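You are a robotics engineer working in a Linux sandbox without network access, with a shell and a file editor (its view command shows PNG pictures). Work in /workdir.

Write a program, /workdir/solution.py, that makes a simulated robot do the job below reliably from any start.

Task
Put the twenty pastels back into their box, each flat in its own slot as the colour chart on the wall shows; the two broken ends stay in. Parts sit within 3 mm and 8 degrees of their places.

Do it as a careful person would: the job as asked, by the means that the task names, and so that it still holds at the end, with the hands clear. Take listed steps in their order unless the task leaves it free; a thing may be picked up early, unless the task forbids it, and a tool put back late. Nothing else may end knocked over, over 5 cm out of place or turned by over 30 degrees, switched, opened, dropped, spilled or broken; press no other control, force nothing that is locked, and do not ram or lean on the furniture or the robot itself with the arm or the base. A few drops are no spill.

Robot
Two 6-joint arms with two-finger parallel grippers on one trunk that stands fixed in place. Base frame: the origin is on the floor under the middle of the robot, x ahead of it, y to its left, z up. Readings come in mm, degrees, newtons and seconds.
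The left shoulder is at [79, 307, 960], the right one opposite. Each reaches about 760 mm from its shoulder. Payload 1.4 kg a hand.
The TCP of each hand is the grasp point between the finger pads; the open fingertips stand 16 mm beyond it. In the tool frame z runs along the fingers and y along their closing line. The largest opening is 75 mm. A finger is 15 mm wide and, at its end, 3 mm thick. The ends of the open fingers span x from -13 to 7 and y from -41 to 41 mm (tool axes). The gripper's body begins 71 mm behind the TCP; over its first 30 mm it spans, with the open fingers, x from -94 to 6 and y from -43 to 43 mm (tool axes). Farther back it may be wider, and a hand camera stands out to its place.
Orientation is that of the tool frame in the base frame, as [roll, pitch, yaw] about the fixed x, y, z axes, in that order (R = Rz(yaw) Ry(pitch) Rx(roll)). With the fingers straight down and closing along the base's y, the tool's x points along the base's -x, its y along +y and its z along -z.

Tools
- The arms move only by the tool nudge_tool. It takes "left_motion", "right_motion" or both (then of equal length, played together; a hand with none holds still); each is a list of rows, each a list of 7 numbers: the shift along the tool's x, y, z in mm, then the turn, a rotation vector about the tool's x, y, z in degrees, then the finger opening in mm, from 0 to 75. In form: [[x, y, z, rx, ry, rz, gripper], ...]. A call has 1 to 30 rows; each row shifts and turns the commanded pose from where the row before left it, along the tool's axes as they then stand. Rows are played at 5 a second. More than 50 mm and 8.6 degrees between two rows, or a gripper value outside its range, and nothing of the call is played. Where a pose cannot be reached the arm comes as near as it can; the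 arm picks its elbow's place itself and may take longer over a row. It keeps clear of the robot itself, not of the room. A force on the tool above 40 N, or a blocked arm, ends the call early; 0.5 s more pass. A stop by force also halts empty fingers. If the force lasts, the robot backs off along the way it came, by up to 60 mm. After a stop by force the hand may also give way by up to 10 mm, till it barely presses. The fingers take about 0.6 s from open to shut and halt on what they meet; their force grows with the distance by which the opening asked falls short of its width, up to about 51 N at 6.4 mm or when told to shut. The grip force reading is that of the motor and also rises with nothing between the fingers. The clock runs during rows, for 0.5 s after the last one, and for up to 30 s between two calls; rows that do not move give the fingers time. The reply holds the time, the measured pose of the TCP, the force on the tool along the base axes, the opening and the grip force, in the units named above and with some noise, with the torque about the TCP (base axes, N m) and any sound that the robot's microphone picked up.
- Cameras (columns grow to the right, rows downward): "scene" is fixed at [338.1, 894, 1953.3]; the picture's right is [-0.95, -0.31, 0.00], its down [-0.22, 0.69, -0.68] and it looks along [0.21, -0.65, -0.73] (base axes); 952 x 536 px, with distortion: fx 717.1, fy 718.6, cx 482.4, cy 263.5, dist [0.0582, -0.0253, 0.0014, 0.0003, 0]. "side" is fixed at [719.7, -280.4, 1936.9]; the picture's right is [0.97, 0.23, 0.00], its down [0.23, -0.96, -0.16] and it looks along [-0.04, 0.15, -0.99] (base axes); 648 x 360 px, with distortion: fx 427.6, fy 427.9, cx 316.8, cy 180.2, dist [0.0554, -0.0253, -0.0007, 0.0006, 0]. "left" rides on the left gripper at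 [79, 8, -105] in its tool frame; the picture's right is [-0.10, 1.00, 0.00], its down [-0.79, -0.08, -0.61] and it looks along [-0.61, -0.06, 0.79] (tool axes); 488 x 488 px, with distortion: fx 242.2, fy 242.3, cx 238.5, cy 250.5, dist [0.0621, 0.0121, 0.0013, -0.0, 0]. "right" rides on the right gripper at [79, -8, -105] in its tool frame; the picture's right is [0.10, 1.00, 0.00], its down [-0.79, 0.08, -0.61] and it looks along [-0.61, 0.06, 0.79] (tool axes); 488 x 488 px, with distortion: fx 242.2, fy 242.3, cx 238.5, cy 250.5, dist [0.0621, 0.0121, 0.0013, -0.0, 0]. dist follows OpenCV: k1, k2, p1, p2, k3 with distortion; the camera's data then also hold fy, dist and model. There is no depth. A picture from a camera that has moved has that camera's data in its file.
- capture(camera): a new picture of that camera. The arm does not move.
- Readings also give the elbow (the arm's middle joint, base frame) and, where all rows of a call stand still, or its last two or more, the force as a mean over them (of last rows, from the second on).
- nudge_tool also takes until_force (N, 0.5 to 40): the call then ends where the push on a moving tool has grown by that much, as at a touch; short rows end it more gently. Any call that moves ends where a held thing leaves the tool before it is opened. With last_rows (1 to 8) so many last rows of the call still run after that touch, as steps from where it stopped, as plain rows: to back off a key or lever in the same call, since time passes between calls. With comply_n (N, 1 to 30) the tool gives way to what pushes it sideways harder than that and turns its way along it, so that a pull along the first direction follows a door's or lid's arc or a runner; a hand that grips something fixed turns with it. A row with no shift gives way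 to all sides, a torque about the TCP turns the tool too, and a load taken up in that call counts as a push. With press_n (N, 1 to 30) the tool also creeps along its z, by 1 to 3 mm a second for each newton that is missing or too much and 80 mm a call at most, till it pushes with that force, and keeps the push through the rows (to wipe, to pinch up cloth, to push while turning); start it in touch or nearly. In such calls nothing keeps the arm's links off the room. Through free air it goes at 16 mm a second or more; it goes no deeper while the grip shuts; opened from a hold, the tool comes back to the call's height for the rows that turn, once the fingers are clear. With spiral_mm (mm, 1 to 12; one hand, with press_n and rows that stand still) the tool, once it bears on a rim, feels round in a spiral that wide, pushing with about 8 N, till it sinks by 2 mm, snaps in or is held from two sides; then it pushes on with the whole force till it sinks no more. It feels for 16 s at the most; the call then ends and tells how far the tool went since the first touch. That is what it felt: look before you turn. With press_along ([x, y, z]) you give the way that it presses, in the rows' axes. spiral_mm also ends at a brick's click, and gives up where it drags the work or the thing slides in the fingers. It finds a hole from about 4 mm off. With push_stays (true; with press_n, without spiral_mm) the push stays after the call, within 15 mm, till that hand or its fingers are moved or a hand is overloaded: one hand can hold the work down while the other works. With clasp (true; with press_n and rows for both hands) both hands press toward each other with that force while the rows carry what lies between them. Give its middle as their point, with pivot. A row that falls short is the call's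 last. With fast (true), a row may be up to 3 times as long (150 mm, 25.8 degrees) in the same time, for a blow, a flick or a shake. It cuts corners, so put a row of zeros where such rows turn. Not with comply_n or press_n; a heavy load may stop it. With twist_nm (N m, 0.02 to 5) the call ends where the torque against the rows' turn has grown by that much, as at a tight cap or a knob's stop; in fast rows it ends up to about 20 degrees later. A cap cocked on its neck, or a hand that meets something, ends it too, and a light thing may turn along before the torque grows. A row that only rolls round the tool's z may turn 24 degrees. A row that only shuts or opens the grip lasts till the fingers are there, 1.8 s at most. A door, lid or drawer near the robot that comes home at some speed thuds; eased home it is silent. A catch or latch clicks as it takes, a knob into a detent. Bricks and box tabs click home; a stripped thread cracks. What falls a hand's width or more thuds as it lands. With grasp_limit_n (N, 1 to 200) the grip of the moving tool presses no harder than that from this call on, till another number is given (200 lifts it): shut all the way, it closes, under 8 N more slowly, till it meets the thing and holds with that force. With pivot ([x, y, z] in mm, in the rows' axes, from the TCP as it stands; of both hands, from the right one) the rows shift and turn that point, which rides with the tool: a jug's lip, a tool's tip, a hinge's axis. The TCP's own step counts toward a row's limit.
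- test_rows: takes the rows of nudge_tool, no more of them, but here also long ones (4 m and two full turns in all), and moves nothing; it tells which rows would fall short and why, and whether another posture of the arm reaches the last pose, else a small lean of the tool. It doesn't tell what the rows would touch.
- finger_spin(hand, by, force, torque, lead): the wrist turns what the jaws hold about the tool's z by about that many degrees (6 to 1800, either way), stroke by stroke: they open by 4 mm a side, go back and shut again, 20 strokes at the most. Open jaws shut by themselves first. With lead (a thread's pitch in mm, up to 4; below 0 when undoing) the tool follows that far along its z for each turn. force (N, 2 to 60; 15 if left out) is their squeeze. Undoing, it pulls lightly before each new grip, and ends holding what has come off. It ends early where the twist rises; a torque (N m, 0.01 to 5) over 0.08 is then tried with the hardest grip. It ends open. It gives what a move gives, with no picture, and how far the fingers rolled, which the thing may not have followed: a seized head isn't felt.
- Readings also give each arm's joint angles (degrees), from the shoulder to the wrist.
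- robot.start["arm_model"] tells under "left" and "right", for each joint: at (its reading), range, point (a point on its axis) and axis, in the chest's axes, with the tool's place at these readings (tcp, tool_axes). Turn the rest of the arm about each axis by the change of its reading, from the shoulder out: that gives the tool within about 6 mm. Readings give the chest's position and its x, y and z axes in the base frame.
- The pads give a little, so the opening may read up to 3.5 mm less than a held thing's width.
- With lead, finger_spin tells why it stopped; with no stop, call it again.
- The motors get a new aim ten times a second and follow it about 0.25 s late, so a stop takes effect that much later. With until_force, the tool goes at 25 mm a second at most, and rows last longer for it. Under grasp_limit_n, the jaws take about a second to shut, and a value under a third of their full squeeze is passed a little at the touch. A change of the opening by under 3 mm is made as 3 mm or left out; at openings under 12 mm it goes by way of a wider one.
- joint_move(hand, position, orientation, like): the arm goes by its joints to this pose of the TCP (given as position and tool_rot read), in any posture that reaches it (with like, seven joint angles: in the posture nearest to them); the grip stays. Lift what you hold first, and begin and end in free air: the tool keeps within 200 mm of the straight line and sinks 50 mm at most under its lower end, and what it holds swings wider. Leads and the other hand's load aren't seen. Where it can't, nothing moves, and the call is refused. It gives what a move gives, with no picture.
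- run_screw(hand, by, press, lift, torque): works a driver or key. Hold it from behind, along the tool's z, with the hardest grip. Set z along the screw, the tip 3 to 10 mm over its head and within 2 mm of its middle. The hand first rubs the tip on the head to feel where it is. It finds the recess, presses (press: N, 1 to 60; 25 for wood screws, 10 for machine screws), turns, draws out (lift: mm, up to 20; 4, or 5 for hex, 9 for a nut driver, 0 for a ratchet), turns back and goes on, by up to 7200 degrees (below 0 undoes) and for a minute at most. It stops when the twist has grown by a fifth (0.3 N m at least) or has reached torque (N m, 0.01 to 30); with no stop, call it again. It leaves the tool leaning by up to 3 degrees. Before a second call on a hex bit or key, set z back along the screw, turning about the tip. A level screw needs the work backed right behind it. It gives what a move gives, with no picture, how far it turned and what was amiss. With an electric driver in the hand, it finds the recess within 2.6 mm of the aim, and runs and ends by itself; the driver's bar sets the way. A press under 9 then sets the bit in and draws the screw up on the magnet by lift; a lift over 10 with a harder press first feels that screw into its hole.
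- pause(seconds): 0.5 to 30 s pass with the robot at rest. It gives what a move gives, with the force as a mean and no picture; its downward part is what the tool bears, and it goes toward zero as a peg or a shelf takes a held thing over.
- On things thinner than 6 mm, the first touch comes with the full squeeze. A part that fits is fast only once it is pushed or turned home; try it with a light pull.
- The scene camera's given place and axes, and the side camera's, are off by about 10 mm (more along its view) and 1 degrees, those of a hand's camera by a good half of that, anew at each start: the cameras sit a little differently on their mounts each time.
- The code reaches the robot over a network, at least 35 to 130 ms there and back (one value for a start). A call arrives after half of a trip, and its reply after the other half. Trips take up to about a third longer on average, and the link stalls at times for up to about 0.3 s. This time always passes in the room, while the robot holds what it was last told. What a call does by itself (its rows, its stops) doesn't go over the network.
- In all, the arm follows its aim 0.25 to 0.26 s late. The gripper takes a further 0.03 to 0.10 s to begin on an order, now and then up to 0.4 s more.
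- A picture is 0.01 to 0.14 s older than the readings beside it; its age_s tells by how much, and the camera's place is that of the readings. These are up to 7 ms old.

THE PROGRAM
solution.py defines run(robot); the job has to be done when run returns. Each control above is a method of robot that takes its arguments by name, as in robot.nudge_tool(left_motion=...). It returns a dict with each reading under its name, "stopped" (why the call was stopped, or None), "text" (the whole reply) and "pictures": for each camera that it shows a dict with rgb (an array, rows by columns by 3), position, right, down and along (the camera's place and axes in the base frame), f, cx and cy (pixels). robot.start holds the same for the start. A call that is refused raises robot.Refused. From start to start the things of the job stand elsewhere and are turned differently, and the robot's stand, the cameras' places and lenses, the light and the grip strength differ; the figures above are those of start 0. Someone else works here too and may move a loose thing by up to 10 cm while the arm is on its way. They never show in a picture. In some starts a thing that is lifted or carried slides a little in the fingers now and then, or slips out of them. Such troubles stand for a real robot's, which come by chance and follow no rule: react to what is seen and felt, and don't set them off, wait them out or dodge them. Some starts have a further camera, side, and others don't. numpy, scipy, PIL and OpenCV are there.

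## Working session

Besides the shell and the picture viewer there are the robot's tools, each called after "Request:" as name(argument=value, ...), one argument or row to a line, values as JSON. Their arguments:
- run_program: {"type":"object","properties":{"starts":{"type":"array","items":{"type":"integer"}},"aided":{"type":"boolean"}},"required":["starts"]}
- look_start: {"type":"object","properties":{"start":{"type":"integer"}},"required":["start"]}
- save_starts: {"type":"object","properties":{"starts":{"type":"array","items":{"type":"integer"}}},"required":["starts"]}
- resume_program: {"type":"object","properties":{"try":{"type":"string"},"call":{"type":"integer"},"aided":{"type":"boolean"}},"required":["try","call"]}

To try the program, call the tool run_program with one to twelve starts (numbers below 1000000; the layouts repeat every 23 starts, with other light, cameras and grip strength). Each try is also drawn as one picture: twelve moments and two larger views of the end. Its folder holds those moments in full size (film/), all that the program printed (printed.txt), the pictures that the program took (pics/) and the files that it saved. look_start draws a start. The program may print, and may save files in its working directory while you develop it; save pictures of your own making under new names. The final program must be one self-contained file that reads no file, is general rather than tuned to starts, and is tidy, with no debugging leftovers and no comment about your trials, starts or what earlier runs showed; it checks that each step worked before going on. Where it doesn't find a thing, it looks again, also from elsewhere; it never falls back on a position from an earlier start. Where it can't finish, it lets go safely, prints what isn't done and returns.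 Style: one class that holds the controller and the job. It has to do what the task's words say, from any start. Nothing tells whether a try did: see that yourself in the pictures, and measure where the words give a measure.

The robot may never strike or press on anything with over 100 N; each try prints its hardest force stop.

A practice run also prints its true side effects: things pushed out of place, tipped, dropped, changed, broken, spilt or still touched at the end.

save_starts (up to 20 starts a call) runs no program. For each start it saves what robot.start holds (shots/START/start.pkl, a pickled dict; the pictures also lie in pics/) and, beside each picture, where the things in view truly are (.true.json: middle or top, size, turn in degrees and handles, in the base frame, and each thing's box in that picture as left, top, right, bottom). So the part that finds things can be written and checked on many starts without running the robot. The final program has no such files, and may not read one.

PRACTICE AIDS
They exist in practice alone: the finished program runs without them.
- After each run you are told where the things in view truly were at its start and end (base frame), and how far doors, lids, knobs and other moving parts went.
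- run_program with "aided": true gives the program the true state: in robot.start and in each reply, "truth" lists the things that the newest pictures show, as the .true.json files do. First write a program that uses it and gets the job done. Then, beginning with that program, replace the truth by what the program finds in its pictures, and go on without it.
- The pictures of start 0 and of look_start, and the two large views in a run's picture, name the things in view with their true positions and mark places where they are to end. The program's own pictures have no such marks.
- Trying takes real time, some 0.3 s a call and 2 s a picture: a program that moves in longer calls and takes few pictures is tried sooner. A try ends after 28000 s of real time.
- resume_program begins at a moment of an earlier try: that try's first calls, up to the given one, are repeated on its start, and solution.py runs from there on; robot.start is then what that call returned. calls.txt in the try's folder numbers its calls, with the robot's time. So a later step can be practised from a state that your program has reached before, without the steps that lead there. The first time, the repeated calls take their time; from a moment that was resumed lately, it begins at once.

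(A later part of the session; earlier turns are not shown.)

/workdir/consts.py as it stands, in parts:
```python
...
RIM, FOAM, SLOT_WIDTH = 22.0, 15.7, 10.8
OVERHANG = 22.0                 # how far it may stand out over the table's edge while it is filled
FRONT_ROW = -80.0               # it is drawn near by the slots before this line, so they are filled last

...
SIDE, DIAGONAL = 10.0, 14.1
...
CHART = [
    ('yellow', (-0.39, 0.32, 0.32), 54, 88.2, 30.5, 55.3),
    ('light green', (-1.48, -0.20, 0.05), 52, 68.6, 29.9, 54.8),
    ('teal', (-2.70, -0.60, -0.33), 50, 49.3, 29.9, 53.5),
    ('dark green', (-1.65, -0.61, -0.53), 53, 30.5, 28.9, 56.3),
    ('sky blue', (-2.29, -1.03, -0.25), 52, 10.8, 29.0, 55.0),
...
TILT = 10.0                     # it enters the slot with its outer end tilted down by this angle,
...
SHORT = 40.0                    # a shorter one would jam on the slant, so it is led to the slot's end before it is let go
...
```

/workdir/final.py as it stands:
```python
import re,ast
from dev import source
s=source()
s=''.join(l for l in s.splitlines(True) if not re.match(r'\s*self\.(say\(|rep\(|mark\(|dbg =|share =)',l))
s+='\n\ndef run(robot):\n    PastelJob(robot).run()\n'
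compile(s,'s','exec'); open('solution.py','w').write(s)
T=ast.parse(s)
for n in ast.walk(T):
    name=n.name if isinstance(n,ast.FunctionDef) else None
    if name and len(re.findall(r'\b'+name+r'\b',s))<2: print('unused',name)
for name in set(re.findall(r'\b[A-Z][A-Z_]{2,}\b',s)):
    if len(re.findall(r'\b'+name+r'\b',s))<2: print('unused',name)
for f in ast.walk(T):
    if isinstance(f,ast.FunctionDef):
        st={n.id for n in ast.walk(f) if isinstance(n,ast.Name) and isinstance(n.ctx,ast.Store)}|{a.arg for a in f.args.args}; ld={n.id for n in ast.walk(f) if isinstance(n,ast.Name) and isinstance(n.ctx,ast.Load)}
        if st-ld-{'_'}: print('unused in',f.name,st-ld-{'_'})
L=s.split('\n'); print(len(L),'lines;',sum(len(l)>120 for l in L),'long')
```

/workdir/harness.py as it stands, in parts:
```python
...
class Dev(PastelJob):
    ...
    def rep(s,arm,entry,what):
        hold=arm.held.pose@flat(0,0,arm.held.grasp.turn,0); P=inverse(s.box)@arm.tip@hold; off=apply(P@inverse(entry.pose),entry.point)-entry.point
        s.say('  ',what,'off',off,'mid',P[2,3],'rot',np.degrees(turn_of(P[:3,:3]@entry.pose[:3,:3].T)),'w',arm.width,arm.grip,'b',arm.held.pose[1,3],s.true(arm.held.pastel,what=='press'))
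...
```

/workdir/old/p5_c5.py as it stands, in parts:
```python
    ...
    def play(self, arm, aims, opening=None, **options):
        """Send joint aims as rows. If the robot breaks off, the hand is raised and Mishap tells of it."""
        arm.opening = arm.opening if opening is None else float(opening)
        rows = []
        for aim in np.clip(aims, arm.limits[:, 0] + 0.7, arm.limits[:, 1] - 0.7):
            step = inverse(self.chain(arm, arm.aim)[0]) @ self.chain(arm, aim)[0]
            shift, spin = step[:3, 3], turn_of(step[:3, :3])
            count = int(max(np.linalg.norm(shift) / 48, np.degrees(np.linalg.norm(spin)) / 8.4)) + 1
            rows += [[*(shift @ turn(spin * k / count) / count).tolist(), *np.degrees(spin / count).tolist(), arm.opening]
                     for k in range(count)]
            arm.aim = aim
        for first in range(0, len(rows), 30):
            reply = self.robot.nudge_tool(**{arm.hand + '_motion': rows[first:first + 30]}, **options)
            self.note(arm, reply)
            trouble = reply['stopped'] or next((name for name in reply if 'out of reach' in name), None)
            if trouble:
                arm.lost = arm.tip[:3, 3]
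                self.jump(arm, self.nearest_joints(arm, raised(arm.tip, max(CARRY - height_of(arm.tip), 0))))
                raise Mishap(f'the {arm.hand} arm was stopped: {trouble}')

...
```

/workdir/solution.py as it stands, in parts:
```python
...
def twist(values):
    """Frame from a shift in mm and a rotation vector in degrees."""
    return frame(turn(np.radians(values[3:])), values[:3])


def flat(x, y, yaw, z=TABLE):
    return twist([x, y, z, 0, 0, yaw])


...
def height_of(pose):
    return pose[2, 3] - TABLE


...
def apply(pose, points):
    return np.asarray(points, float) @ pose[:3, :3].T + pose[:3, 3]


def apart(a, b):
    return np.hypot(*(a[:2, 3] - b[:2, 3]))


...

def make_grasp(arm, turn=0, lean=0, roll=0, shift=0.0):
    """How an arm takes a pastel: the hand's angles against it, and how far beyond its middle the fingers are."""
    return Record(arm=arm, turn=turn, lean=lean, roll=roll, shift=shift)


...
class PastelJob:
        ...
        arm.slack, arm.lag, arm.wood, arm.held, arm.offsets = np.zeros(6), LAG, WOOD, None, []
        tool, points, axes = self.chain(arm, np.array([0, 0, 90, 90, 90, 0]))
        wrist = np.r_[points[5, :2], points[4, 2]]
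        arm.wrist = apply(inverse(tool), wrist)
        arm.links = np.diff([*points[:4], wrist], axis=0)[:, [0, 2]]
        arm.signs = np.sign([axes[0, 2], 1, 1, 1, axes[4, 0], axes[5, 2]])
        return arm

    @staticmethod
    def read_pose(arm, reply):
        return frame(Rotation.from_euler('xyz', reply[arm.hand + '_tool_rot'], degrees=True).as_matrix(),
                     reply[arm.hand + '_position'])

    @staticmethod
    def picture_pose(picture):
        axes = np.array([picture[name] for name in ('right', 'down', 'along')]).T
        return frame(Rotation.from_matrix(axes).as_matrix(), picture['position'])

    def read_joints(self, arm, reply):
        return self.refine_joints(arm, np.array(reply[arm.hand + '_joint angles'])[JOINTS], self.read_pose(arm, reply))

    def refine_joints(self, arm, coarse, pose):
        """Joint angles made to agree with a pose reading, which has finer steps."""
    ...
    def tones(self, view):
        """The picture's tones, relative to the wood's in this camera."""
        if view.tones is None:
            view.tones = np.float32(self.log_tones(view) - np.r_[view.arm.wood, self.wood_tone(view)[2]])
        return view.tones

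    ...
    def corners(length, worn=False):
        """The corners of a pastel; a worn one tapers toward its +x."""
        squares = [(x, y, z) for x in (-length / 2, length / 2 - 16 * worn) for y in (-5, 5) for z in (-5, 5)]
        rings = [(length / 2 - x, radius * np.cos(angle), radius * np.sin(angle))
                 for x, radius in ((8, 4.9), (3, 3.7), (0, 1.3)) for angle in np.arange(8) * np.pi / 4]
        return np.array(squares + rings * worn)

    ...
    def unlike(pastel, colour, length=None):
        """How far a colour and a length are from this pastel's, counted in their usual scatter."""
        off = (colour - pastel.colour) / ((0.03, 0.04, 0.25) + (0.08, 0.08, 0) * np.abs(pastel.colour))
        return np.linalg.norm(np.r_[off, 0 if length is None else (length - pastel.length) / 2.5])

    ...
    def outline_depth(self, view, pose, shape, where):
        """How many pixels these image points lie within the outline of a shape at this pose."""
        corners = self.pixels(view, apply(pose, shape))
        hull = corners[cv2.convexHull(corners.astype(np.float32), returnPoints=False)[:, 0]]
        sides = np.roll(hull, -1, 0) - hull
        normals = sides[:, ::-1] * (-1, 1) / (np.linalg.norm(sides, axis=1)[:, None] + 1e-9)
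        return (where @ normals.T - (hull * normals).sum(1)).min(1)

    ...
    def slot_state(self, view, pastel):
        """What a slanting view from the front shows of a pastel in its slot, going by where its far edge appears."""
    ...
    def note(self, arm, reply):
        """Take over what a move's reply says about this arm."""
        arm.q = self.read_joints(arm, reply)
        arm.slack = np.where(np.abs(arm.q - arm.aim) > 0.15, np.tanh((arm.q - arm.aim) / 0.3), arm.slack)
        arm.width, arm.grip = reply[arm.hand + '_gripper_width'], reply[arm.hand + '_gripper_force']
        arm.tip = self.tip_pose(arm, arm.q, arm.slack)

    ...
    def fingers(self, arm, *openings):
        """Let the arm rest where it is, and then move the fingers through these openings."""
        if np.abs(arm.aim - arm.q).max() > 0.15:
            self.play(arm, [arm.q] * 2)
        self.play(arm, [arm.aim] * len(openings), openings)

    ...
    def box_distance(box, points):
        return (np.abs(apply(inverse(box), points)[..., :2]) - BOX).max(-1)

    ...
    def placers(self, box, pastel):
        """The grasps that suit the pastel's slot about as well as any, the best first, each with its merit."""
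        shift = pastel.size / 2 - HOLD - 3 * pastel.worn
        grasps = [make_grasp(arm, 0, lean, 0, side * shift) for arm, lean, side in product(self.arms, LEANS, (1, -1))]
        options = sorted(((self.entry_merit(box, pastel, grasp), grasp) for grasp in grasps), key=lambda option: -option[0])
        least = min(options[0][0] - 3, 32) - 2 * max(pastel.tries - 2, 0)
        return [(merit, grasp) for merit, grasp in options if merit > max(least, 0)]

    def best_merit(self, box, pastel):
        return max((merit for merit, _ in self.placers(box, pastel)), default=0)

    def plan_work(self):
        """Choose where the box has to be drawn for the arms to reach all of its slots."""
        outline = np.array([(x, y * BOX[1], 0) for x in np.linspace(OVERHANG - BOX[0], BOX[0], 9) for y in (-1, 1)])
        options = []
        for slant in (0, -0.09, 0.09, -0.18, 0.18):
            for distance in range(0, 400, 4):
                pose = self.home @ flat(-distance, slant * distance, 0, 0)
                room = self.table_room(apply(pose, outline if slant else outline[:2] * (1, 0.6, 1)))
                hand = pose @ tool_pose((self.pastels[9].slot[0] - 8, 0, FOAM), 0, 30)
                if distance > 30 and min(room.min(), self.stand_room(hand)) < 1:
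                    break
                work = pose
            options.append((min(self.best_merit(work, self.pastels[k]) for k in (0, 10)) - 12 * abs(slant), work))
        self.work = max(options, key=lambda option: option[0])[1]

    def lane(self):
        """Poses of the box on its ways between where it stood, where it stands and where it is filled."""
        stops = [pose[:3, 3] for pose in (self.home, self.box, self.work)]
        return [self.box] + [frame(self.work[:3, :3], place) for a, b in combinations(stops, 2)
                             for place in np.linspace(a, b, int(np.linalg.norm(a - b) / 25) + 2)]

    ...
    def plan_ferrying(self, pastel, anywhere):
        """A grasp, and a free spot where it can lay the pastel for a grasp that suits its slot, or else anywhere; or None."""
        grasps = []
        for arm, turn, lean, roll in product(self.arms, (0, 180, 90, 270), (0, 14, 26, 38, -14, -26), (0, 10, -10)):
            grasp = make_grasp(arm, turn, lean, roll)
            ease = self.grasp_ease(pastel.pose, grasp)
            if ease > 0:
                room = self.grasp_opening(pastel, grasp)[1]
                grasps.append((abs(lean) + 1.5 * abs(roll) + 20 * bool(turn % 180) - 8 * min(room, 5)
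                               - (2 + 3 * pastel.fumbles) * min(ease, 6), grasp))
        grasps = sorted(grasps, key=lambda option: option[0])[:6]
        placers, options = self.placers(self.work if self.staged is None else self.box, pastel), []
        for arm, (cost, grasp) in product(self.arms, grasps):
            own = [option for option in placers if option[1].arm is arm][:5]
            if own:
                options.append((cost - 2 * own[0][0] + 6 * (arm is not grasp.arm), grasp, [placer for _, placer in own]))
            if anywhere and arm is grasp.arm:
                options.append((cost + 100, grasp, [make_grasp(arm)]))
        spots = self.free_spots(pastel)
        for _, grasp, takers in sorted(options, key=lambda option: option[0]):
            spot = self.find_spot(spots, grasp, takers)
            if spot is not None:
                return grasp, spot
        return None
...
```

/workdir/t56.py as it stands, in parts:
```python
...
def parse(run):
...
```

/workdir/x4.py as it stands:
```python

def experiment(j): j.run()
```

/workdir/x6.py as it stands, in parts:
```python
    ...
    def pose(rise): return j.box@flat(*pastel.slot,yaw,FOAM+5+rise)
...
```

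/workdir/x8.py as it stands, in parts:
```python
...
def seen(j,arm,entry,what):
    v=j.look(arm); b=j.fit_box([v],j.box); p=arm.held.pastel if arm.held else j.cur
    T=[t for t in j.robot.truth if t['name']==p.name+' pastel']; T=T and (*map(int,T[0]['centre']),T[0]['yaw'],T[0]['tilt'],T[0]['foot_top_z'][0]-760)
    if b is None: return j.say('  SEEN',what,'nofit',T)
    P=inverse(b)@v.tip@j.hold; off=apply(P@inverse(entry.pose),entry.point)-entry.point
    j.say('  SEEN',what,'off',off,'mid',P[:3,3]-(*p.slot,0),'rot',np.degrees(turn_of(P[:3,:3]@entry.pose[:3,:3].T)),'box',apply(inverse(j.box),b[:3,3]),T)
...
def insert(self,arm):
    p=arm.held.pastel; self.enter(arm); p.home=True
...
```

```bash
cd /workdir && sed -n 1270,1641p solution.py
```

```text
            off = self.dip(arm, entry, shift, heading)
            aimed = (abs(off[0]) < (0.5 if len(limits) == 3 else 0.4) + 0.02 * attempt and abs(off[1]) < (1.2 if pastel.worn else 3)
                     and off[2] < (-3.0 if entry.short else -1.7) + 0.1 * attempt)
            if aimed:
                height = self.press(arm, entry, off)
                if height < limits.pop(0):
                    self.fingers(arm, 20)
                    arm.held, pastel.entered, pastel.misses = None, True, []
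                    return self.rise(arm, FOAM + 30)
            shift[:2] -= (0.5 if attempt < 3 else 0.3) * off[:2].clip(-2, 2)
            self.rise(arm, over[2, 3])
            if not limits:
                break
            if aimed:
                self.centre_hold(self.hover(arm, over, heading))
        raise RuntimeError(f'the {pastel.name} pastel does not go into its slot')

    def on_slot(self, pastel):
        return self.box @ flat(*pastel.slot, 90, FOAM + SIDE / 2)

    def shove(self, arm, pastel, lean, beyond):
        """Push the pastel's raised end along until it drops, by opening the fingers behind it."""
        self.settle(arm, self.box @ raised(self.slot_pose(pastel, -BEHIND, lean), 3), False)
        place = apply(inverse(self.box), arm.tip[:3, 3])
        gap = (pastel.slot[1] - place[1]) * np.sign(pastel.slot[1]) - pastel.slot_length / 2
        reach = 2 * (gap + beyond - 3)
        self.fingers(arm, reach / 2, reach, 0)

    def pat(self, arm, pastel, lean, force):
        """Press the pastel down near its inner end; tells whether it feels level with the foam."""
        place = self.box @ self.slot_pose(pastel, 11, lean)
        self.push(arm, [raised(arm.tip, 10), raised(arm.tip, 20), raised(place, 23)])
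        self.settle(arm, raised(place, -5), False)
        height = apply(inverse(self.box) @ arm.tip, FINGER[0, :4])[:, 2].min()
        if force and height > FOAM + 1.6:
            self.push(arm, [raised(arm.tip, -3), raised(arm.tip, -6)], force)
            height = apply(inverse(self.box) @ arm.tip, FINGER[0, :4])[:, 2].min()
        self.rise(arm, FOAM + 30)
        return height < FOAM + 1.6

    def centre(self, arm, pastel, lean, over):
        """Work the worn pastel to the middle of its slot: one fingertip drags it while the other stands on the foam."""
        for attempt in range(8):
            offset = self.worn_offset(self.hover(arm, over), pastel)
            if offset is None or abs(offset) < 2.2:
                break
            place = self.box @ frame(position=(3.5, 0, 0)) @ self.slot_pose(pastel, 11.5, lean)
            stroke = (9 if offset > 0 else -4 - attempt)
            self.fingers(arm, 28 + stroke)
            self.push(arm, [raised(place, 23)])
            self.settle(arm, raised(place, -5), False)
            self.push(arm, [raised(arm.tip, -3), raised(arm.tip, -6)], min(3 + attempt, 6))
            self.play(arm, [arm.aim] * 2, 28 - stroke)
            self.rise(arm, FOAM + 30)
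            self.push(arm, [self.box @ raised(over, 18)])

    def face(self, pastel):
        """Bring a hand with shut fingers over this pastel's slot; gives the arm, its lean and its pose for looking."""
        arm, lean = self.find_shover(pastel)
        over = raised(self.slot_pose(pastel, -BEHIND, lean), 25)
        self.use(arm)
        self.travel(arm, self.box @ raised(over, 20), 0)
        return arm, lean, over

    def seat(self, pastel):
        """Get a pastel that has entered its slot to lie flat in it; failing that, note where it is to be picked up."""
        arm, lean, over = self.face(pastel)
        level, states, dark = False, [], pastel.colour[2] < -0.3
        for attempt in range(4):
            states.append(self.slot_state(self.hover(arm, over), pastel))
            if states[-1] == 'flat' and (level or pastel.colour[2] > 0):
                pastel.home = True
                print(f'The {pastel.name} pastel is in its slot.')
                return self.centre(arm, pastel, lean, over) if pastel.worn else None
            if attempt == 3 or states.count('askew') > 1 or states[-1] != 'slanting' and attempt > 1 - level:
                break
            if states[-1] == 'slanting' and not level and (attempt or not pastel.worn):
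                self.shove(arm, pastel, lean, 2 + attempt)
            if dark or states[-1] != 'askew':
                level = self.pat(arm, pastel, lean, 3 * attempt)
            self.push(arm, [self.box @ raised(over, 18)])
        pastel.entered, pastel.last = False, self.on_slot(pastel)[:3, 3]
        pastel.pose = None if states[-1] == 'empty' and level else self.on_slot(pastel)
        raise RuntimeError(f'the {pastel.name} pastel does not lie flat in its slot')

    def search(self, pastel):
        """Look for a pastel around where it last was, on the box, and then all over the table."""
        views = []
        places = [self.box[:3, 3]] if pastel.last is None else [pastel.last, self.box[:3, 3]]
        for yaw, place in product((0, 70, -70), places):
            views.append(self.watch(place, yaw))
            self.identify(views)
            if pastel.pose is not None:
                return
        found = [seen for view in views for seen in self.sightings(view, [pastel], FOAM)
                 if self.unlike(pastel, seen.colour, seen.length) < 4 and all(apart(seen.pose, miss) > 10 for miss in pastel.misses)]
        if not found or self.box_distance(self.box, places[0]) > 0 or pastel.last is None:
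            for arm in self.arms:
                self.identify(self.sweep(arm))
                if pastel.pose is not None:
                    return
        if found:
            pastel.pose = min(found, key=lambda seen: self.unlike(pastel, seen.colour, seen.length) + 10 * seen.misfit).pose
            return
        raise RuntimeError(f'the {pastel.name} pastel is nowhere to be seen')

    # ------------------------------------------------------------------ handling the box

    def track_box(self, view):
        """Bring the box's pose up to date from a close picture."""
        box = self.fit_box([view], self.box)
        if box is None:
            self.box_lost = True
            raise RuntimeError('the box is not where it was')
        self.box = box

    def find_box(self):
        views = []
        for yaw in (0, 60, -60):
            views.append(self.watch(self.box[:3, 3], yaw))
            box = self.fit_box(views, self.box)
            box = self.fit_box(views, self.spot_box(views)) if box is None else box
            if box is not None:
                self.box, self.box_lost = flattened(box), False
                return
        raise RuntimeError('the box is nowhere to be seen')

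    def begin_stroke(self, plan, opening):
        """Bring the fingers over where the planned stroke begins, as the box shows from there; gives that stroke."""
        view = None
        for attempt in range(4):
            arm, tips = plan()
            if view and view.arm is arm and apart(arm.tip, tips[0]) < 15 + 10 * attempt:
                self.settle(arm, raised(tips[0], 25))
                return arm, tips
            self.use(arm)
            self.travel(arm, raised(tips[0], 90), opening)
            self.settle(arm, raised(tips[0], 70))
            view = self.look(arm)
            box = self.fit_box([view], self.box)
            box = self.fit_box([view], self.spot_box([view])) if box is None else box
            self.box_doubted = box is None and not self.box_doubted
            if self.box_doubted:
                break
            self.box = self.box if box is None else flattened(box)
        raise RuntimeError('the box is not where it was')

    def stroke(self, start, goal, along, height, choice):
        """The arm, and its poses from first to last, for leading the box by both fingertips at this place of it."""
        def tip(box, lean):
            return box @ tool_pose((along, 0, height + 6 * np.sin(np.radians(lean))), 0, lean)

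        options = []
        for arm in self.arms:
            leans = [next((lean for lean in choice if self.ease(arm, tip(box, lean)) > 0), None) for box in (start, goal)]
            if None not in leans:
                options.append((sum(leans) - 0.01 * arm.side * start[1, 3], arm, leans))
        if not options:
            raise RuntimeError('the box is out of reach')
        _, arm, leans = min(options, key=lambda option: option[0])
        change = inverse(start) @ goal
        return arm, [tip(start @ frame(turn(part * turn_of(change[:3, :3])), part * change[:3, 3]), np.interp(part, (0, 1), leans))
                     for part in np.linspace(0, 1, int(apart(start, goal) / 11) + 2)]

    def pull_box(self):
        """Draw the box near, with a fingertip in each slot of its front row."""
        arm, tips = self.begin_stroke(lambda: self.stroke(self.box, self.work @ flat(-8, 0, 0, 0), self.pastels[9].slot[0] + 5,
                                                          FOAM - 5, range(30, 47, 2)), 64)
        self.settle(arm, raised(tips[0], -5), False)
        self.box_moved = True
        self.push(arm, [raised(tip, -7) for tip in tips])
        self.fingers(arm, 64)
        self.rise(arm, CARRY)
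        self.box = self.work
        self.find_box()

    def push_box(self):
        """Slide the box back to where it stood, with both fingertips on its front wall."""
        arm, tips = self.begin_stroke(lambda: self.stroke(self.box @ flat(-12, 0, 0, 0), self.home, -BOX[0] - 5, 8,
                                                          [*range(14, 47, 2), *range(12, -9, -2)]), 70)
        self.settle(arm, tips[0])
        self.push(arm, tips)
        self.push(arm, [tips[-1] @ frame(position=(0, 0, -back)) for back in (10, 25)])
        self.rise(arm, CARRY)
        self.box = self.home
        self.find_box()

    # ------------------------------------------------------------------ the job

    def attempt(self, step, *arguments):
        """Do a step; after a mishap, get the hands empty."""
        try:
            step(*arguments)
        except self.mishaps as mishap:
            print('Trying again:', mishap)
            for arm in self.arms:
                self.empty(arm)

    def empty(self, arm):
        """Lay down what the hand still holds, or note where it was lost."""
        for _ in range(3):
            if arm.held is None:
                return
            if arm.grip < 3:
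                arm.held.pastel.last = arm.lost
                break
            try:
                self.lay(arm, arm.held.origin)
            except self.mishaps:
                continue
        arm.held = None
        self.fingers(arm, 40)

    def take_stock(self):
        views = self.survey()
        self.identify(views)
        rough = self.spot_box(views)
        self.box = self.fit_box(views, rough)
        if self.box is None:
            self.box = rough
            self.find_box()
        self.home = self.box = flattened(self.box)
        self.map_table(views)
        self.plan_work()

    def in_lane(self, pastel):
        if pastel.pose is None:
            return not pastel.home and not pastel.entered
        return min(self.box_distance(box, apply(pastel.pose, self.corners(pastel.size))).min() for box in self.lane()) < 17

    def blocking(self):
        return [pastel for pastel in self.pastels if pastel.tries < 4 and self.in_lane(pastel)]

    def clear(self, pastel):
        pastel.tries += 1
        if pastel.pose is None:
            self.search(pastel)
        if self.in_lane(pastel):
            self.ferry(pastel, self.plan_ferrying(pastel, True))

    def clear_lane(self):
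        while blocking := self.blocking():
            self.attempt(self.clear, min(blocking, key=lambda pastel: (pastel.tries, self.crowding(pastel))))

    def fetch_box(self):
        """Clear the way, and draw the box to where the hands reach all of its slots."""
        for _ in range(6):
            self.clear_lane()
            self.identify([self.watch((self.box[:3, 3] + self.work[:3, 3]) / 2)])
            self.find_box()
            if not self.box_moved and apart(self.box, self.home) > 20:
                self.home = self.box
                self.plan_work()
            if not self.blocking():
                self.attempt(self.pull_box)
            if self.box_moved and apply(inverse(self.work), self.box[:3, 3])[0] < 20:
                break
        self.staged = self.box

    def strayed(self, loose):
        """Whether the box has moved or turned too far while it was being filled."""
        if self.staged is None:
            return True
        change = inverse(self.staged) @ self.box
        return (apart(self.staged, self.box) > 45 or abs(yaw_of(change)) > 10 or change[0, 3] < -20
                or not self.placers(self.box, max(loose, key=lambda pastel: pastel.slot[0])))

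    def square_box(self):
        """Set the box straight again, by sliding it back and drawing it near anew."""
        self.staged = None
        for pastel in self.pastels:
            pastel.tries = 0
        self.clear_lane()
        self.return_box()
        self.fetch_box()

    def crowding(self, pastel):
        """How awkward it is to take this pastel next: for its neighbours, or for a change of hands."""
        if pastel.pose is None:
            return 0
        room = self.loose_room(apply(pastel.pose, [(0, -15, 0), (0, 15, 0)]), pastel, [self.box]).min()
        return max(8 - room, 0) - 0.004 * self.busy.side * pastel.pose[1, 3]

    def urgency(self, pastel):
        """Unfinished business comes first; then the far slots, and those that draw the box back to its place."""
        if pastel.entered or pastel.pose is not None and height_of(pastel.pose) > SIDE:
            return 999
        drift = apply(inverse(self.work), self.box[:3, 3])[1]
        return (0.1 * pastel.slot[0] + 12 * (pastel.pose is None) - 99 * (pastel.slot[0] < FRONT_ROW) - 5 * pastel.tries
                - self.crowding(pastel) - 0.15 * drift * np.sign(pastel.slot[1]))

    def advance(self, loose):
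        """Put the most urgent of these pastels that can be got at into its slot, or at least bring it nearer to that."""
        loose.sort(key=self.urgency, reverse=True)
        if self.box_lost:
            loose[0].tries += 1
            return self.find_box()
        for pastel in loose:
            grasp = plan = None
            if pastel.pose is not None:
                grasp = self.plan_placing(pastel)
                plan = None if grasp else self.plan_ferrying(pastel, height_of(pastel.pose) > SIDE)
            if grasp or plan or pastel.pose is None:
                break
        else:
            pastel = loose[0]
        pastel.tries += 1
        if grasp:
            self.pick(pastel, grasp)
            self.enter(grasp.arm)
        if pastel.entered:
            self.seat(pastel)
        elif pastel.pose is None:
            self.search(pastel)
        else:
            self.ferry(pastel, plan or self.plan_ferrying(pastel, pastel.tries % 4 == 0))

    def review(self):
        """Look at the filled slots once more; a pastel that doesn't show flat in its own is taken up again."""
        unseen = [pastel for pastel in self.pastels if pastel.home]
        while unseen:
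            first = min(unseen, key=lambda pastel: abs(pastel.slot[0] - max(other.slot[0] for other in unseen) + 19))
            arm, _, over = self.face(first)
            view = self.hover(arm, over)
            states = {pastel.index: self.slot_state(view, pastel) for pastel in unseen if abs(pastel.slot[0] - first.slot[0]) < 45}
            first.home = states[first.index] == 'flat'
            unseen = [pastel for pastel in unseen if pastel is not first and states.get(pastel.index) != 'flat']
            self.rise(arm, CARRY)

    def fill_box(self):
        for pastel in self.pastels:
            pastel.tries = 0
        squarings = 0
        for last in (False, True):
            while loose := [pastel for pastel in self.pastels if not pastel.home and pastel.tries < 12]:
                busy = any(pastel.entered and not pastel.home or pastel.home and pastel.slot[0] < FRONT_ROW for pastel in self.pastels)
                if squarings < 3 and not busy and self.strayed(loose):
                    squarings += 1
                    self.attempt(self.square_box)
                else:
                    self.attempt(self.advance, loose)
            if not last:
                self.attempt(self.review)

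    def return_box(self):
        for _ in range(6):
            self.find_box()
            if apart(self.box, self.home) < 25:
                return
            self.attempt(self.push_box)

    def withdraw(self):
        for arm in self.arms:
            self.empty(arm)
            self.travel(arm, self.around(arm, *REST), 75)

    def run(self):
        for step in (self.take_stock, self.fetch_box, self.fill_box, self.return_box, self.withdraw):
            if self.home is not None or step in (self.take_stock, self.withdraw):
                try:
                    step()
                except self.mishaps as mishap:
                    print('Broke off a step:', mishap)
        left = [pastel.name for pastel in self.pastels if not pastel.home]
        print('Not in their slots: ' + ', '.join(left) if left else 'All twenty pastels are in their slots.')
        if self.home is not None and apart(self.box, self.home) > 40:
            print('The box is not back in its place.')


def run(robot):
    PastelJob(robot).run()
```

```bash
cd /workdir && cp solution.py before_tidy.py && mkdir -p bak50 && cp p?_*.py consts.py bak50/ && awk 'length>120 {print FNR": "$0}' solution.py
```

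```text
21: FINGER = np.array([[(7, 0, 0), (-6, 0, 0), (7, 3, 0), (-6, 3, 0), (9, 0, -30), (8, 7, -30), (-27, 0, -30), (-27, 7, -30)],
85: SHORT = 40.0                    # a shorter one would jam on the slant, so it is led to the slot's end before it is let go
270:         return np.degrees([bearing, first, second, pitch - first - second, roll, spin]) * arm.signs + (0, 0, 90, 90, 90, 0)
322:         return (cv2.remap(image, where, None, cv2.INTER_CUBIC), cv2.remap(view.clear, where, None, cv2.INTER_NEAREST) > 0,
335:         fine, broad = [cv2.GaussianBlur(level, (0, 0), s) / (cv2.GaussianBlur(wood, (0, 0), s) + 1e-3) for s in (0.9, 8)]
388:             np.add.at(normal, (columns[:, :, None], columns[:, None]), np.einsum('n,nai,naj->nij', weight, slope, slope))
494:                 if width < 28 and -14 < length - pastel.length < 20 and self.unlike(pastel, np.median(tones[part], 0)) < 6:
541:                 inside = self.outline_depth(view, pose @ twist(change[:6]), self.corners(length + change[6], worn), where)
569:         """Find the pastels on the table in the views and note their poses; one that isn't seen keeps the pose it has."""
614:                 fits = [self.fit_pastel(view, seen.pose @ flat(0, 0, yaw, 0) @ flat(2, 0, 0, 0), pastel.size - 1, colour,
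636:         dark = np.float32(seen * np.where((tones[..., 2] < -0.7) & (tones[..., 1] < -0.3) & (tones[..., 1] > -1.4), 1, -1))
648:         """Points of the box's outline and of the slots' edges that show from this place, each with its way to the light."""
699:             good = (peak > 8) & (peak < len(offsets) - 9) & (contrast[np.arange(len(peak)), peak] > np.where(outer, 0.06, 0.03))
705:         agree = np.where(outer, contrast[:, 8:-8].max(1) > 0.1 * weight, good & (np.abs(lever @ change - offsets[peak]) < 1))
743:         right, left = [self.find_edge(view, view.tip @ held.pose, [(x, y, SIDE / 2) for x in places], (0, 1, 0), -2.5, 2.5)
750:         """How far along its slot the worn pastel lies from the middle, going by the dark gaps; None if it isn't flat."""
751:         points = [(*pastel.slot + (x, y), FOAM) for x in np.arange(-1.5, 4.6, 0.75) for y in np.linspace(-0.48, 0.48, 97) * pastel.slot_length]
788:         self.note(arm, self.robot.joint_move(hand=arm.hand, position=pose[:3, 3].tolist(), like=np.insert(q, 2, 0).tolist(),
789:                                              orientation=Rotation.from_matrix(pose[:3, :3]).as_euler('xyz', True).tolist()))
793:         rows, openings = [], np.broadcast_to(arm.opening if opening is None else opening, len(aims)).astype(float).tolist()
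798:             rows += [[*np.round(np.r_[shift @ turn(spin * k / count), np.degrees(spin)] / count, 4).tolist(), arm.opening]
837:         """Go the last bit to a pose: each joint takes a run-up and is aimed beyond its goal by what friction keeps back."""
988:         return Record(point=point, outward=outward, short=pastel.size < SHORT, pose=twist([*point, -outward * TILT, 0, 0])
992:         """How well a grasp suits the pastel's slot, a bent arm being the steadier; below zero the slot is out of reach."""
997:         return ease if ease <= 0 else min(ease, 5) + 0.5 * min(self.nearest_joints(grasp.arm, tip)[2], 68) - 0.12 * abs(grasp.lean)
1001:         """The pose in the box of shut fingers that stand on the foam in line with a slot, this far out from its inner end."""
1018:         options = sorted(((self.entry_merit(box, pastel, grasp), grasp) for grasp in grasps), key=lambda option: -option[0])
1049:         for (merit, placer), turn in product(self.placers(self.box, pastel) if height_of(pastel.pose) < SIDE else (), (0, 180)):
1054:                 options.append((merit + min(ease, 6) + min(room, 5) - 0.2 * abs(grasp.lean) + (grasp.arm is self.busy), grasp))
1082:         """A grasp, and a free spot where it can lay the pastel for a grasp that suits its slot, or else anywhere; or None."""
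1096:                 options.append((cost - 2 * own[0][0] + 6 * (arm is not grasp.arm), grasp, [placer for _, placer in own]))
1244:         """Press the low end down into the slot; gives how high over the foam the pastel's axis then is at the fingers."""
1271:             aimed = (abs(off[0]) < (0.5 if len(limits) == 3 else 0.4) + 0.02 * attempt and abs(off[1]) < (1.2 if pastel.worn else 3)
1365:                  if self.unlike(pastel, seen.colour, seen.length) < 4 and all(apart(seen.pose, miss) > 10 for miss in pastel.misses)]
1372:             pastel.pose = min(found, key=lambda seen: self.unlike(pastel, seen.colour, seen.length) + 10 * seen.misfit).pose
1424:             leans = [next((lean for lean in choice if self.ease(arm, tip(box, lean)) > 0), None) for box in (start, goal)]
1431:         return arm, [tip(start @ frame(turn(part * turn_of(change[:3, :3])), part * change[:3, 3]), np.interp(part, (0, 1), leans))
1436:         arm, tips = self.begin_stroke(lambda: self.stroke(self.box, self.work @ flat(-8, 0, 0, 0), self.pastels[9].slot[0] + 5,
1498:         return min(self.box_distance(box, apply(pastel.pose, self.corners(pastel.size))).min() for box in self.lane()) < 17
1562:         """Put the most urgent of these pastels that can be got at into its slot, or at least bring it nearer to that."""
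1594:             states = {pastel.index: self.slot_state(view, pastel) for pastel in unseen if abs(pastel.slot[0] - first.slot[0]) < 45}
1605:                 busy = any(pastel.entered and not pastel.home or pastel.home and pastel.slot[0] < FRONT_ROW for pastel in self.pastels)
```

```bash
cd /workdir && cat > tidy.py <<'EOF'
import glob
files=sorted(glob.glob('p?_*.py'))+['consts.py']
src={f:open(f).read() for f in files}
def S(a,b):
    hit=[f for f in files if a in src[f]]
    assert len(hit)==1 and src[hit[0]].count(a)==1,(a,hit)
    src[hit[0]]=src[hit[0]].replace(a,b)
def W(before,after,indent):
    S(before+' '+after,before+'\n'+' '*indent+after)
S('''    @staticmethod
    def hits(pose, rays, height):
        """Where rays from a camera at this pose meet the level plane of that height."""
        way = rays @ pose[:3, :3].T
        return pose[:3, 3] + way * ((height - pose[2, 3]) / np.minimum(way[:, 2], -1e-3))[:, None]

''','')
S('''(-6, 3, 0), (9, 0, -30), (8, 7, -30), (-27, 0, -30), (-27, 7, -30)],
                   [(9, 0, -30), (8, 7, -30), (-27, 0, -30), (-27, 7, -30), (11, 0, -85), (6, 27, -66), (6, 27, -85),
                    (-55, 0, -66)]], float)''','''(-6, 3, 0),
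                    (9, 0, -30), (8, 7, -30), (-27, 0, -30), (-27, 7, -30)],
                   [(9, 0, -30), (8, 7, -30), (-27, 0, -30), (-27, 7, -30),
                    (11, 0, -85), (6, 27, -66), (6, 27, -85), (-55, 0, -66)]], float)''')
S("so it is led to the slot's end before it is let go","so it is led to the slot's end first")
S("        return np.degrees([bearing, first, second, pitch - first - second, roll, spin]) * arm.signs + (0, 0, 90, 90, 90, 0)",
  "        angles = np.degrees([bearing, first, second, pitch - first - second, roll, spin])\n        return angles * arm.signs + (0, 0, 90, 90, 90, 0)")
S('''        return (cv2.remap(image, where, None, cv2.INTER_CUBIC), cv2.remap(view.clear, where, None, cv2.INTER_NEAREST) > 0,
                grid)''','''        in_sight = cv2.remap(view.clear, where, None, cv2.INTER_NEAREST) > 0
        return cv2.remap(image, where, None, cv2.INTER_CUBIC), in_sight, grid''')
W("(0, 0), s) + 1e-3)","for s in (0.9, 8)]",23)
W("columns[:, None]),","np.einsum('n,nai,naj->nij'",22)
S("                if width < 28 and -14 < length - pastel.length < 20 and self.unlike(pastel, np.median(tones[part], 0)) < 6:",
  "                if (width < 28 and -14 < length - pastel.length < 20\n                        and self.unlike(pastel, np.median(tones[part], 0)) < 6):")
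W("inside = self.outline_depth(view, pose @ twist(change[:6]),","self.corners(length + change[6], worn), where)",44)
S("and note their poses; one that isn't seen keeps the pose it has.","and note their poses; one that isn't seen keeps its pose.")
S('''pastel.size - 1, colour,
                                        (5, 5, 0, 0, 0, 8), 0.3, True)''','''pastel.size - 1,
                                        colour, (5, 5, 0, 0, 0, 8), 0.3, True)''')
S("        dark = np.float32(seen * np.where((tones[..., 2] < -0.7) & (tones[..., 1] < -0.3) & (tones[..., 1] > -1.4), 1, -1))",
  "        like_box = (tones[..., 2] < -0.7) & (tones[..., 1] < -0.3) & (tones[..., 1] > -1.4)\n        dark = np.float32(seen * np.where(like_box, 1, -1))")
S("Points of the box's outline and of the slots' edges that show from this place, each with its way to the light.","Points of the box's and the slots' edges that show from this place, each with its way to the light.")
S("            good = (peak > 8) & (peak < len(offsets) - 9) & (contrast[np.arange(len(peak)), peak] > np.where(outer, 0.06, 0.03))",
  "            strong = contrast[np.arange(len(peak)), peak] > np.where(outer, 0.06, 0.03)\n            good = (peak > 8) & (peak < len(offsets) - 9) & strong")
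W("contrast[:, 8:-8].max(1) > 0.1 * weight,","good & (np.abs(lever @ change",25)
S('''[(x, y, SIDE / 2) for x in places], (0, 1, 0), -2.5, 2.5)
                       for y in''','''[(x, y, SIDE / 2) for x in places],
                                      (0, 1, 0), -2.5, 2.5) for y in''')
S("How far along its slot the worn pastel lies from the middle, going by the dark gaps; None if it isn't flat.","How far the worn pastel lies from its slot's middle, going by the dark gaps; None if it isn't flat.")
W("for x in np.arange(-1.5, 4.6, 0.75)","for y in np.linspace(-0.48",18)
S('''        self.note(arm, self.robot.joint_move(hand=arm.hand, position=pose[:3, 3].tolist(), like=np.insert(q, 2, 0).tolist(),
                                             orientation=Rotation.from_matrix(pose[:3, :3]).as_euler('xyz', True).tolist()))''',
'''        angles = Rotation.from_matrix(pose[:3, :3]).as_euler('xyz', True)
        self.note(arm, self.robot.joint_move(hand=arm.hand, position=pose[:3, 3].tolist(), orientation=angles.tolist(),
                                             like=np.insert(q, 2, 0).tolist()))''')
S("        rows, openings = [], np.broadcast_to(","        rows = []\n        openings = np.broadcast_to(")
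S('''/ count, 4).tolist(), arm.opening]
                     for k''','''/ count, 4).tolist(),
                      arm.opening] for k''')
S("each joint takes a run-up and is aimed beyond its goal by what friction keeps back.","each joint takes a run-up and is aimed beyond by what friction keeps back.")
S('''        return Record(point=point, outward=outward, short=pastel.size < SHORT, pose=twist([*point, -outward * TILT, 0, 0])
                      @ flat(0, -outward * pastel.size / 2, 90 * outward * np.sign(grasp.shift), SIDE / 2))''',
'''        pose = (twist([*point, -outward * TILT, 0, 0])
                @ flat(0, -outward * pastel.size / 2, 90 * outward * np.sign(grasp.shift), SIDE / 2))
        return Record(point=point, outward=outward, short=pastel.size < SHORT, pose=pose)''')
S("a bent arm being the steadier; below zero the slot is out of reach.","a bent arm being the steadier; below zero it is out of reach.")
S("        return ease if ease <= 0 else min(ease, 5) + 0.5","        if ease <= 0:\n            return ease\n        return min(ease, 5) + 0.5")
S("The pose in the box of shut fingers that stand on the foam in line with a slot, this far out from its inner end.","The pose in the box of shut fingers on the foam in line with a slot, this far out from its inner end.")
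W("grasp) for grasp in grasps),","key=lambda option: -option[0])",25)
S("        for (merit, placer), turn in product(self.placers(self.box, pastel) if height_of(pastel.pose) < SIDE else (), (0, 180)):\n            grasp = make_grasp(placer.arm, turn,",
  "        placers = self.placers(self.box, pastel) if height_of(pastel.pose) < SIDE else ()\n        for (merit, placer), yaw in product(placers, (0, 180)):\n            grasp = make_grasp(placer.arm, yaw,")
S("                options.append((merit + min(ease, 6) + min(room, 5) - 0.2 * abs(grasp.lean) + (grasp.arm is self.busy), grasp))",
  "                score = merit + min(ease, 6) + min(room, 5) - 0.2 * abs(grasp.lean) + (grasp.arm is self.busy)\n                options.append((score, grasp))")
S("A grasp, and a free spot where it can lay the pastel for a grasp that suits its slot, or else anywhere; or None.","A grasp, and a spot where it can lay the pastel for one that suits its slot, or else anywhere; or None.")
S("for arm, turn, lean, roll in product(","for arm, yaw, lean, roll in product(")
S("make_grasp(arm, turn, lean, roll)","make_grasp(arm, yaw, lean, roll)")
S("20 * bool(turn % 180)","20 * bool(yaw % 180)")
S("def make_grasp(arm, turn=0,","def make_grasp(arm, yaw=0,")
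S("Record(arm=arm, turn=turn,","Record(arm=arm, yaw=yaw,")
for f in files: src[f]=src[f].replace('grasp.turn','grasp.yaw')
W("6 * (arm is not grasp.arm), grasp,","[placer for _, placer in own]))",32)
S("gives how high over the foam the pastel's axis then is at the fingers.","gives the height of its axis over the foam at the fingers.")
S('''+ 0.02 * attempt and abs(off[1]) < (1.2 if pastel.worn else 3)
''','''+ 0.02 * attempt
                     and abs(off[1]) < (1.2 if pastel.worn else 3)
''')
W("seen.colour, seen.length) < 4","and all(apart(seen.pose, miss)",17)
S("            pastel.pose = min(found, key=lambda seen: self.unlike(pastel, seen.colour, seen.length) + 10 * seen.misfit).pose",
  "            best = min(found, key=lambda seen: self.unlike(pastel, seen.colour, seen.length) + 10 * seen.misfit)\n            pastel.pose = best.pose")
W("> 0), None)","for box in (start, goal)]",21)
S('''part * change[:3, 3]), np.interp(part, (0, 1), leans))
''','''part * change[:3, 3]),
                         np.interp(part, (0, 1), leans))
''')
S('''self.work @ flat(-8, 0, 0, 0), self.pastels[9].slot[0] + 5,
                                                          FOAM - 5''','''self.work @ flat(-8, 0, 0, 0), FRONT_SLOTS + 5,
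                                                          FOAM - 5''')
S("self.pastels[9].slot[0] - 8","FRONT_SLOTS - 8")
S("FRONT_ROW = -80.0               # it is drawn near by the slots before this line, so they are filled last",
  "FRONT_SLOTS = -87.0             # it is drawn near by its front row of slots,\nFRONT_ROW = -80.0               # so those before this line are filled last")
S("        return min(self.box_distance(box, apply(pastel.pose, self.corners(pastel.size))).min() for box in self.lane()) < 17",
  "        corners = apply(pastel.pose, self.corners(pastel.size))\n        return min(self.box_distance(box, corners).min() for box in self.lane()) < 17")
S("Put the most urgent of these pastels that can be got at into its slot, or at least bring it nearer to that.","Put the most urgent of these pastels that can be got at into its slot, or bring it nearer to that.")
W("self.slot_state(view, pastel) for pastel in unseen","if abs(pastel.slot[0]",22)
W("pastel.home and pastel.slot[0] < FRONT_ROW","for pastel in self.pastels)",27)
S("        self.work = max(options, key=lambda option: option[0])[1]","        self.work = max(options, key=lambda option: option[0])[1]")
S("            options.append((min(self.best_merit(work, self.pastels[k]) for k in (0, 10)) - 12 * abs(slant), work))",
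  "            options.append((min(self.best_merit(work, pastel) for pastel in farthest) - 12 * abs(slant), work))")
S("        options = []\n        for slant in (","        options, farthest = [], self.pastels[::len(CHART) // 2]\n        for slant in (")
for f in files: open(f,'w').write(src[f])
EOF
python3 tidy.py && sed -n 1,30p dev.py | grep -n "def source" -A6; grep -n "def source" -A6 dev.py; python3 final.py; grep -n "turn=\|\.turn\b" solution.py harness.py x4.py; grep -n -B1 "    # -----------" solution.py | grep -v "^--" | head -30
```

```text
3:def source():
4-    parts=sorted(glob.glob('/workdir/p[0-9]*_*.py')); s=open(parts[0]).read()
5-    s=s.replace("\n\n\ndef turn(vector)","\n"+open('/workdir/consts.py').read()+"\n\ndef turn(vector)",1)
6-    return s+''.join(open(p).read() for p in parts[1:])
7-open('/workdir/v/_src.py','w').write(source()); exec(compile(source(),'/workdir/v/_src.py','exec'))
8-np.set_printoptions(suppress=True,linewidth=220,formatter={'float':lambda x:f'{x:6.2f}'})
9-def oldlog(path):
3:def source():
4-    parts=sorted(glob.glob('/workdir/p[0-9]*_*.py')); s=open(parts[0]).read()
5-    s=s.replace("\n\n\ndef turn(vector)","\n"+open('/workdir/consts.py').read()+"\n\ndef turn(vector)",1)
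6-    return s+''.join(open(p).read() for p in parts[1:])
7-open('/workdir/v/_src.py','w').write(source()); exec(compile(source(),'/workdir/v/_src.py','exec'))
8-np.set_printoptions(suppress=True,linewidth=220,formatter={'float':lambda x:f'{x:6.2f}'})
9-def oldlog(path):
unused __init__
unused MORPH_CLOSE
unused RANSAC
unused YXZ
unused INTER_NEAREST
unused ZYX
unused MORPH_OPEN
1663 lines; 0 long
harness.py:31:        hold=arm.held.pose@flat(0,0,arm.held.grasp.turn,0); P=inverse(s.box)@arm.tip@hold; off=apply(P@inverse(entry.pose),entry.point)-entry.point
178-
179:    # ------------------------------------------------------------------ kinematics
291-
292:    # ------------------------------------------------------------------ camera geometry
321-
322:    # ------------------------------------------------------------------ calibration
449-
450:    # ------------------------------------------------------------------ seeing the pastels
621-
622:    # ------------------------------------------------------------------ seeing the box and the table
780-        return 'flat' if self.unlike(pastel, colour) < 6 and colour[2] > foam[2] - 0.2 else 'empty'
781:    # ------------------------------------------------------------------ moving
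934-
935:    # ------------------------------------------------------------------ planning
1118-        return None
1119:    # ------------------------------------------------------------------ handling the pastels
1392-
1393:    # ------------------------------------------------------------------ handling the box
1475-
1476:    # ------------------------------------------------------------------ the job
```

```bash
cd /workdir && sed -i 's/grasp\.turn/grasp.yaw/g' harness.py x4.py && for f in p5_move.py p7_act.py; do head -c 80 $f | head -2; done; sed -i '1{/^    # ---/s/^/\n/}' p5_move.py p7_act.py && python3 final.py | tail -1 && python3 - <<'EOF'
import ast,difflib
a=ast.unparse(ast.parse(open('/workdir/before_tidy.py').read())).replace('grasp.turn','grasp.yaw').split('\n')
b=ast.unparse(ast.parse(open('/workdir/solution.py').read())).split('\n')
for l in difflib.unified_diff(a,b,lineterm='',n=0):
    if not l.startswith('@@') and '"""' not in l: print(l[:200])
EOF
python3 -m pyflakes solution.py 2>&1 | head; cp solution.py final_v1.py; md5sum solution.py
```

```text
    # ------------------------------------------------------------------ moving
    # ------------------------------------------------------------------ handlin1665 lines; 0 long
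--- 
+++ 
+FRONT_SLOTS = -87.0
-def make_grasp(arm, turn=0, lean=0, roll=0, shift=0.0):
+def make_grasp(arm, yaw=0, lean=0, roll=0, shift=0.0):
-    return Record(arm=arm, turn=turn, lean=lean, roll=roll, shift=shift)
+    return Record(arm=arm, yaw=yaw, lean=lean, roll=roll, shift=shift)
-        return np.degrees([bearing, first, second, pitch - first - second, roll, spin]) * arm.signs + (0, 0, 90, 90, 90, 0)
+        angles = np.degrees([bearing, first, second, pitch - first - second, roll, spin])
+        return angles * arm.signs + (0, 0, 90, 90, 90, 0)
-    @staticmethod
-    def hits(pose, rays, height):
-        way = rays @ pose[:3, :3].T
-        return pose[:3, 3] + way * ((height - pose[2, 3]) / np.minimum(way[:, 2], -0.001))[:, None]
-
-        return (cv2.remap(image, where, None, cv2.INTER_CUBIC), cv2.remap(view.clear, where, None, cv2.INTER_NEAREST) > 0, grid)
+        in_sight = cv2.remap(view.clear, where, None, cv2.INTER_NEAREST) > 0
+        return (cv2.remap(image, where, None, cv2.INTER_CUBIC), in_sight, grid)
-        dark = np.float32(seen * np.where((tones[..., 2] < -0.7) & (tones[..., 1] < -0.3) & (tones[..., 1] > -1.4), 1, -1))
+        like_box = (tones[..., 2] < -0.7) & (tones[..., 1] < -0.3) & (tones[..., 1] > -1.4)
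+        dark = np.float32(seen * np.where(like_box, 1, -1))
-            good = (peak > 8) & (peak < len(offsets) - 9) & (contrast[np.arange(len(peak)), peak] > np.where(outer, 0.06, 0.03))
+            strong = contrast[np.arange(len(peak)), peak] > np.where(outer, 0.06, 0.03)
+            good = (peak > 8) & (peak < len(offsets) - 9) & strong
-        self.note(arm, self.robot.joint_move(hand=arm.hand, position=pose[:3, 3].tolist(), like=np.insert(q, 2, 0).tolist(), orientation=Rotation.from_matrix(pose[:3, :3]).as_euler('xyz', True).tolis
+        angles = Rotation.from_matrix(pose[:3, :3]).as_euler('xyz', True)
+        self.note(arm, self.robot.joint_move(hand=arm.hand, position=pose[:3, 3].tolist(), orientation=angles.tolist(), like=np.insert(q, 2, 0).tolist()))
-        rows, openings = ([], np.broadcast_to(arm.opening if opening is None else opening, len(aims)).astype(float).tolist())
+        rows = []
+        openings = np.broadcast_to(arm.opening if opening is None else opening, len(aims)).astype(float).tolist()
-        return Record(point=point, outward=outward, short=pastel.size < SHORT, pose=twist([*point, -outward * TILT, 0, 0]) @ flat(0, -outward * pastel.size / 2, 90 * outward * np.sign(grasp.shift), S
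+        pose = twist([*point, -outward * TILT, 0, 0]) @ flat(0, -outward * pastel.size / 2, 90 * outward * np.sign(grasp.shift), SIDE / 2)
+        return Record(point=point, outward=outward, short=pastel.size < SHORT, pose=pose)
-        return ease if ease <= 0 else min(ease, 5) + 0.5 * min(self.nearest_joints(grasp.arm, tip)[2], 68) - 0.12 * abs(grasp.lean)
+        if ease <= 0:
+            return ease
+        return min(ease, 5) + 0.5 * min(self.nearest_joints(grasp.arm, tip)[2], 68) - 0.12 * abs(grasp.lean)
-        options = []
+        options, farthest = ([], self.pastels[::len(CHART) // 2])
-                hand = pose @ tool_pose((self.pastels[9].slot[0] - 8, 0, FOAM), 0, 30)
+                hand = pose @ tool_pose((FRONT_SLOTS - 8, 0, FOAM), 0, 30)
-            options.append((min((self.best_merit(work, self.pastels[k]) for k in (0, 10))) - 12 * abs(slant), work))
+            options.append((min((self.best_merit(work, pastel) for pastel in farthest)) - 12 * abs(slant), work))
-        for (merit, placer), turn in product(self.placers(self.box, pastel) if height_of(pastel.pose) < SIDE else (), (0, 180)):
-            grasp = make_grasp(placer.arm, turn, placer.lean, 0, placer.shift)
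+        placers = self.placers(self.box, pastel) if height_of(pastel.pose) < SIDE else ()
+        for (merit, placer), yaw in product(placers, (0, 180)):
+            grasp = make_grasp(placer.arm, yaw, placer.lean, 0, placer.shift)
-                options.append((merit + min(ease, 6) + min(room, 5) - 0.2 * abs(grasp.lean) + (grasp.arm is self.busy), grasp))
+                score = merit + min(ease, 6) + min(room, 5) - 0.2 * abs(grasp.lean) + (grasp.arm is self.busy)
+                options.append((score, grasp))
-        for arm, turn, lean, roll in product(self.arms, (0, 180, 90, 270), (0, 14, 26, 38, -14, -26), (0, 10, -10)):
-            grasp = make_grasp(arm, turn, lean, roll)
+        for arm, yaw, lean, roll in product(self.arms, (0, 180, 90, 270), (0, 14, 26, 38, -14, -26), (0, 10, -10)):
+            grasp = make_grasp(arm, yaw, lean, roll)
-                grasps.append((abs(lean) + 1.5 * abs(roll) + 20 * bool(turn % 180) - 8 * min(room, 5) - (2 + 3 * pastel.fumbles) * min(ease, 6), grasp))
+                grasps.append((abs(lean) + 1.5 * abs(roll) + 20 * bool(yaw % 180) - 8 * min(room, 5) - (2 + 3 * pastel.fumbles) * min(ease, 6), grasp))
-            pastel.pose = min(found, key=lambda seen: self.unlike(pastel, seen.colour, seen.length) + 10 * seen.misfit).pose
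+            best = min(found, key=lambda seen: self.unlike(pastel, seen.colour, seen.length) + 10 * seen.misfit)
+            pastel.pose = best.pose
-        arm, tips = self.begin_stroke(lambda: self.stroke(self.box, self.work @ flat(-8, 0, 0, 0), self.pastels[9].slot[0] + 5, FOAM - 5, range(30, 47, 2)), 64)
+        arm, tips = self.begin_stroke(lambda: self.stroke(self.box, self.work @ flat(-8, 0, 0, 0), FRONT_SLOTS + 5, FOAM - 5, range(30, 47, 2)), 64)
-        return min((self.box_distance(box, apply(pastel.pose, self.corners(pastel.size))).min() for box in self.lane())) < 17
+        corners = apply(pastel.pose, self.corners(pastel.size))
+        return min((self.box_distance(box, corners).min() for box in self.lane())) < 17
python3.13: No module named pyflakes
3419118ef18ae88c6bcb0e04157ca047  solution.py
```

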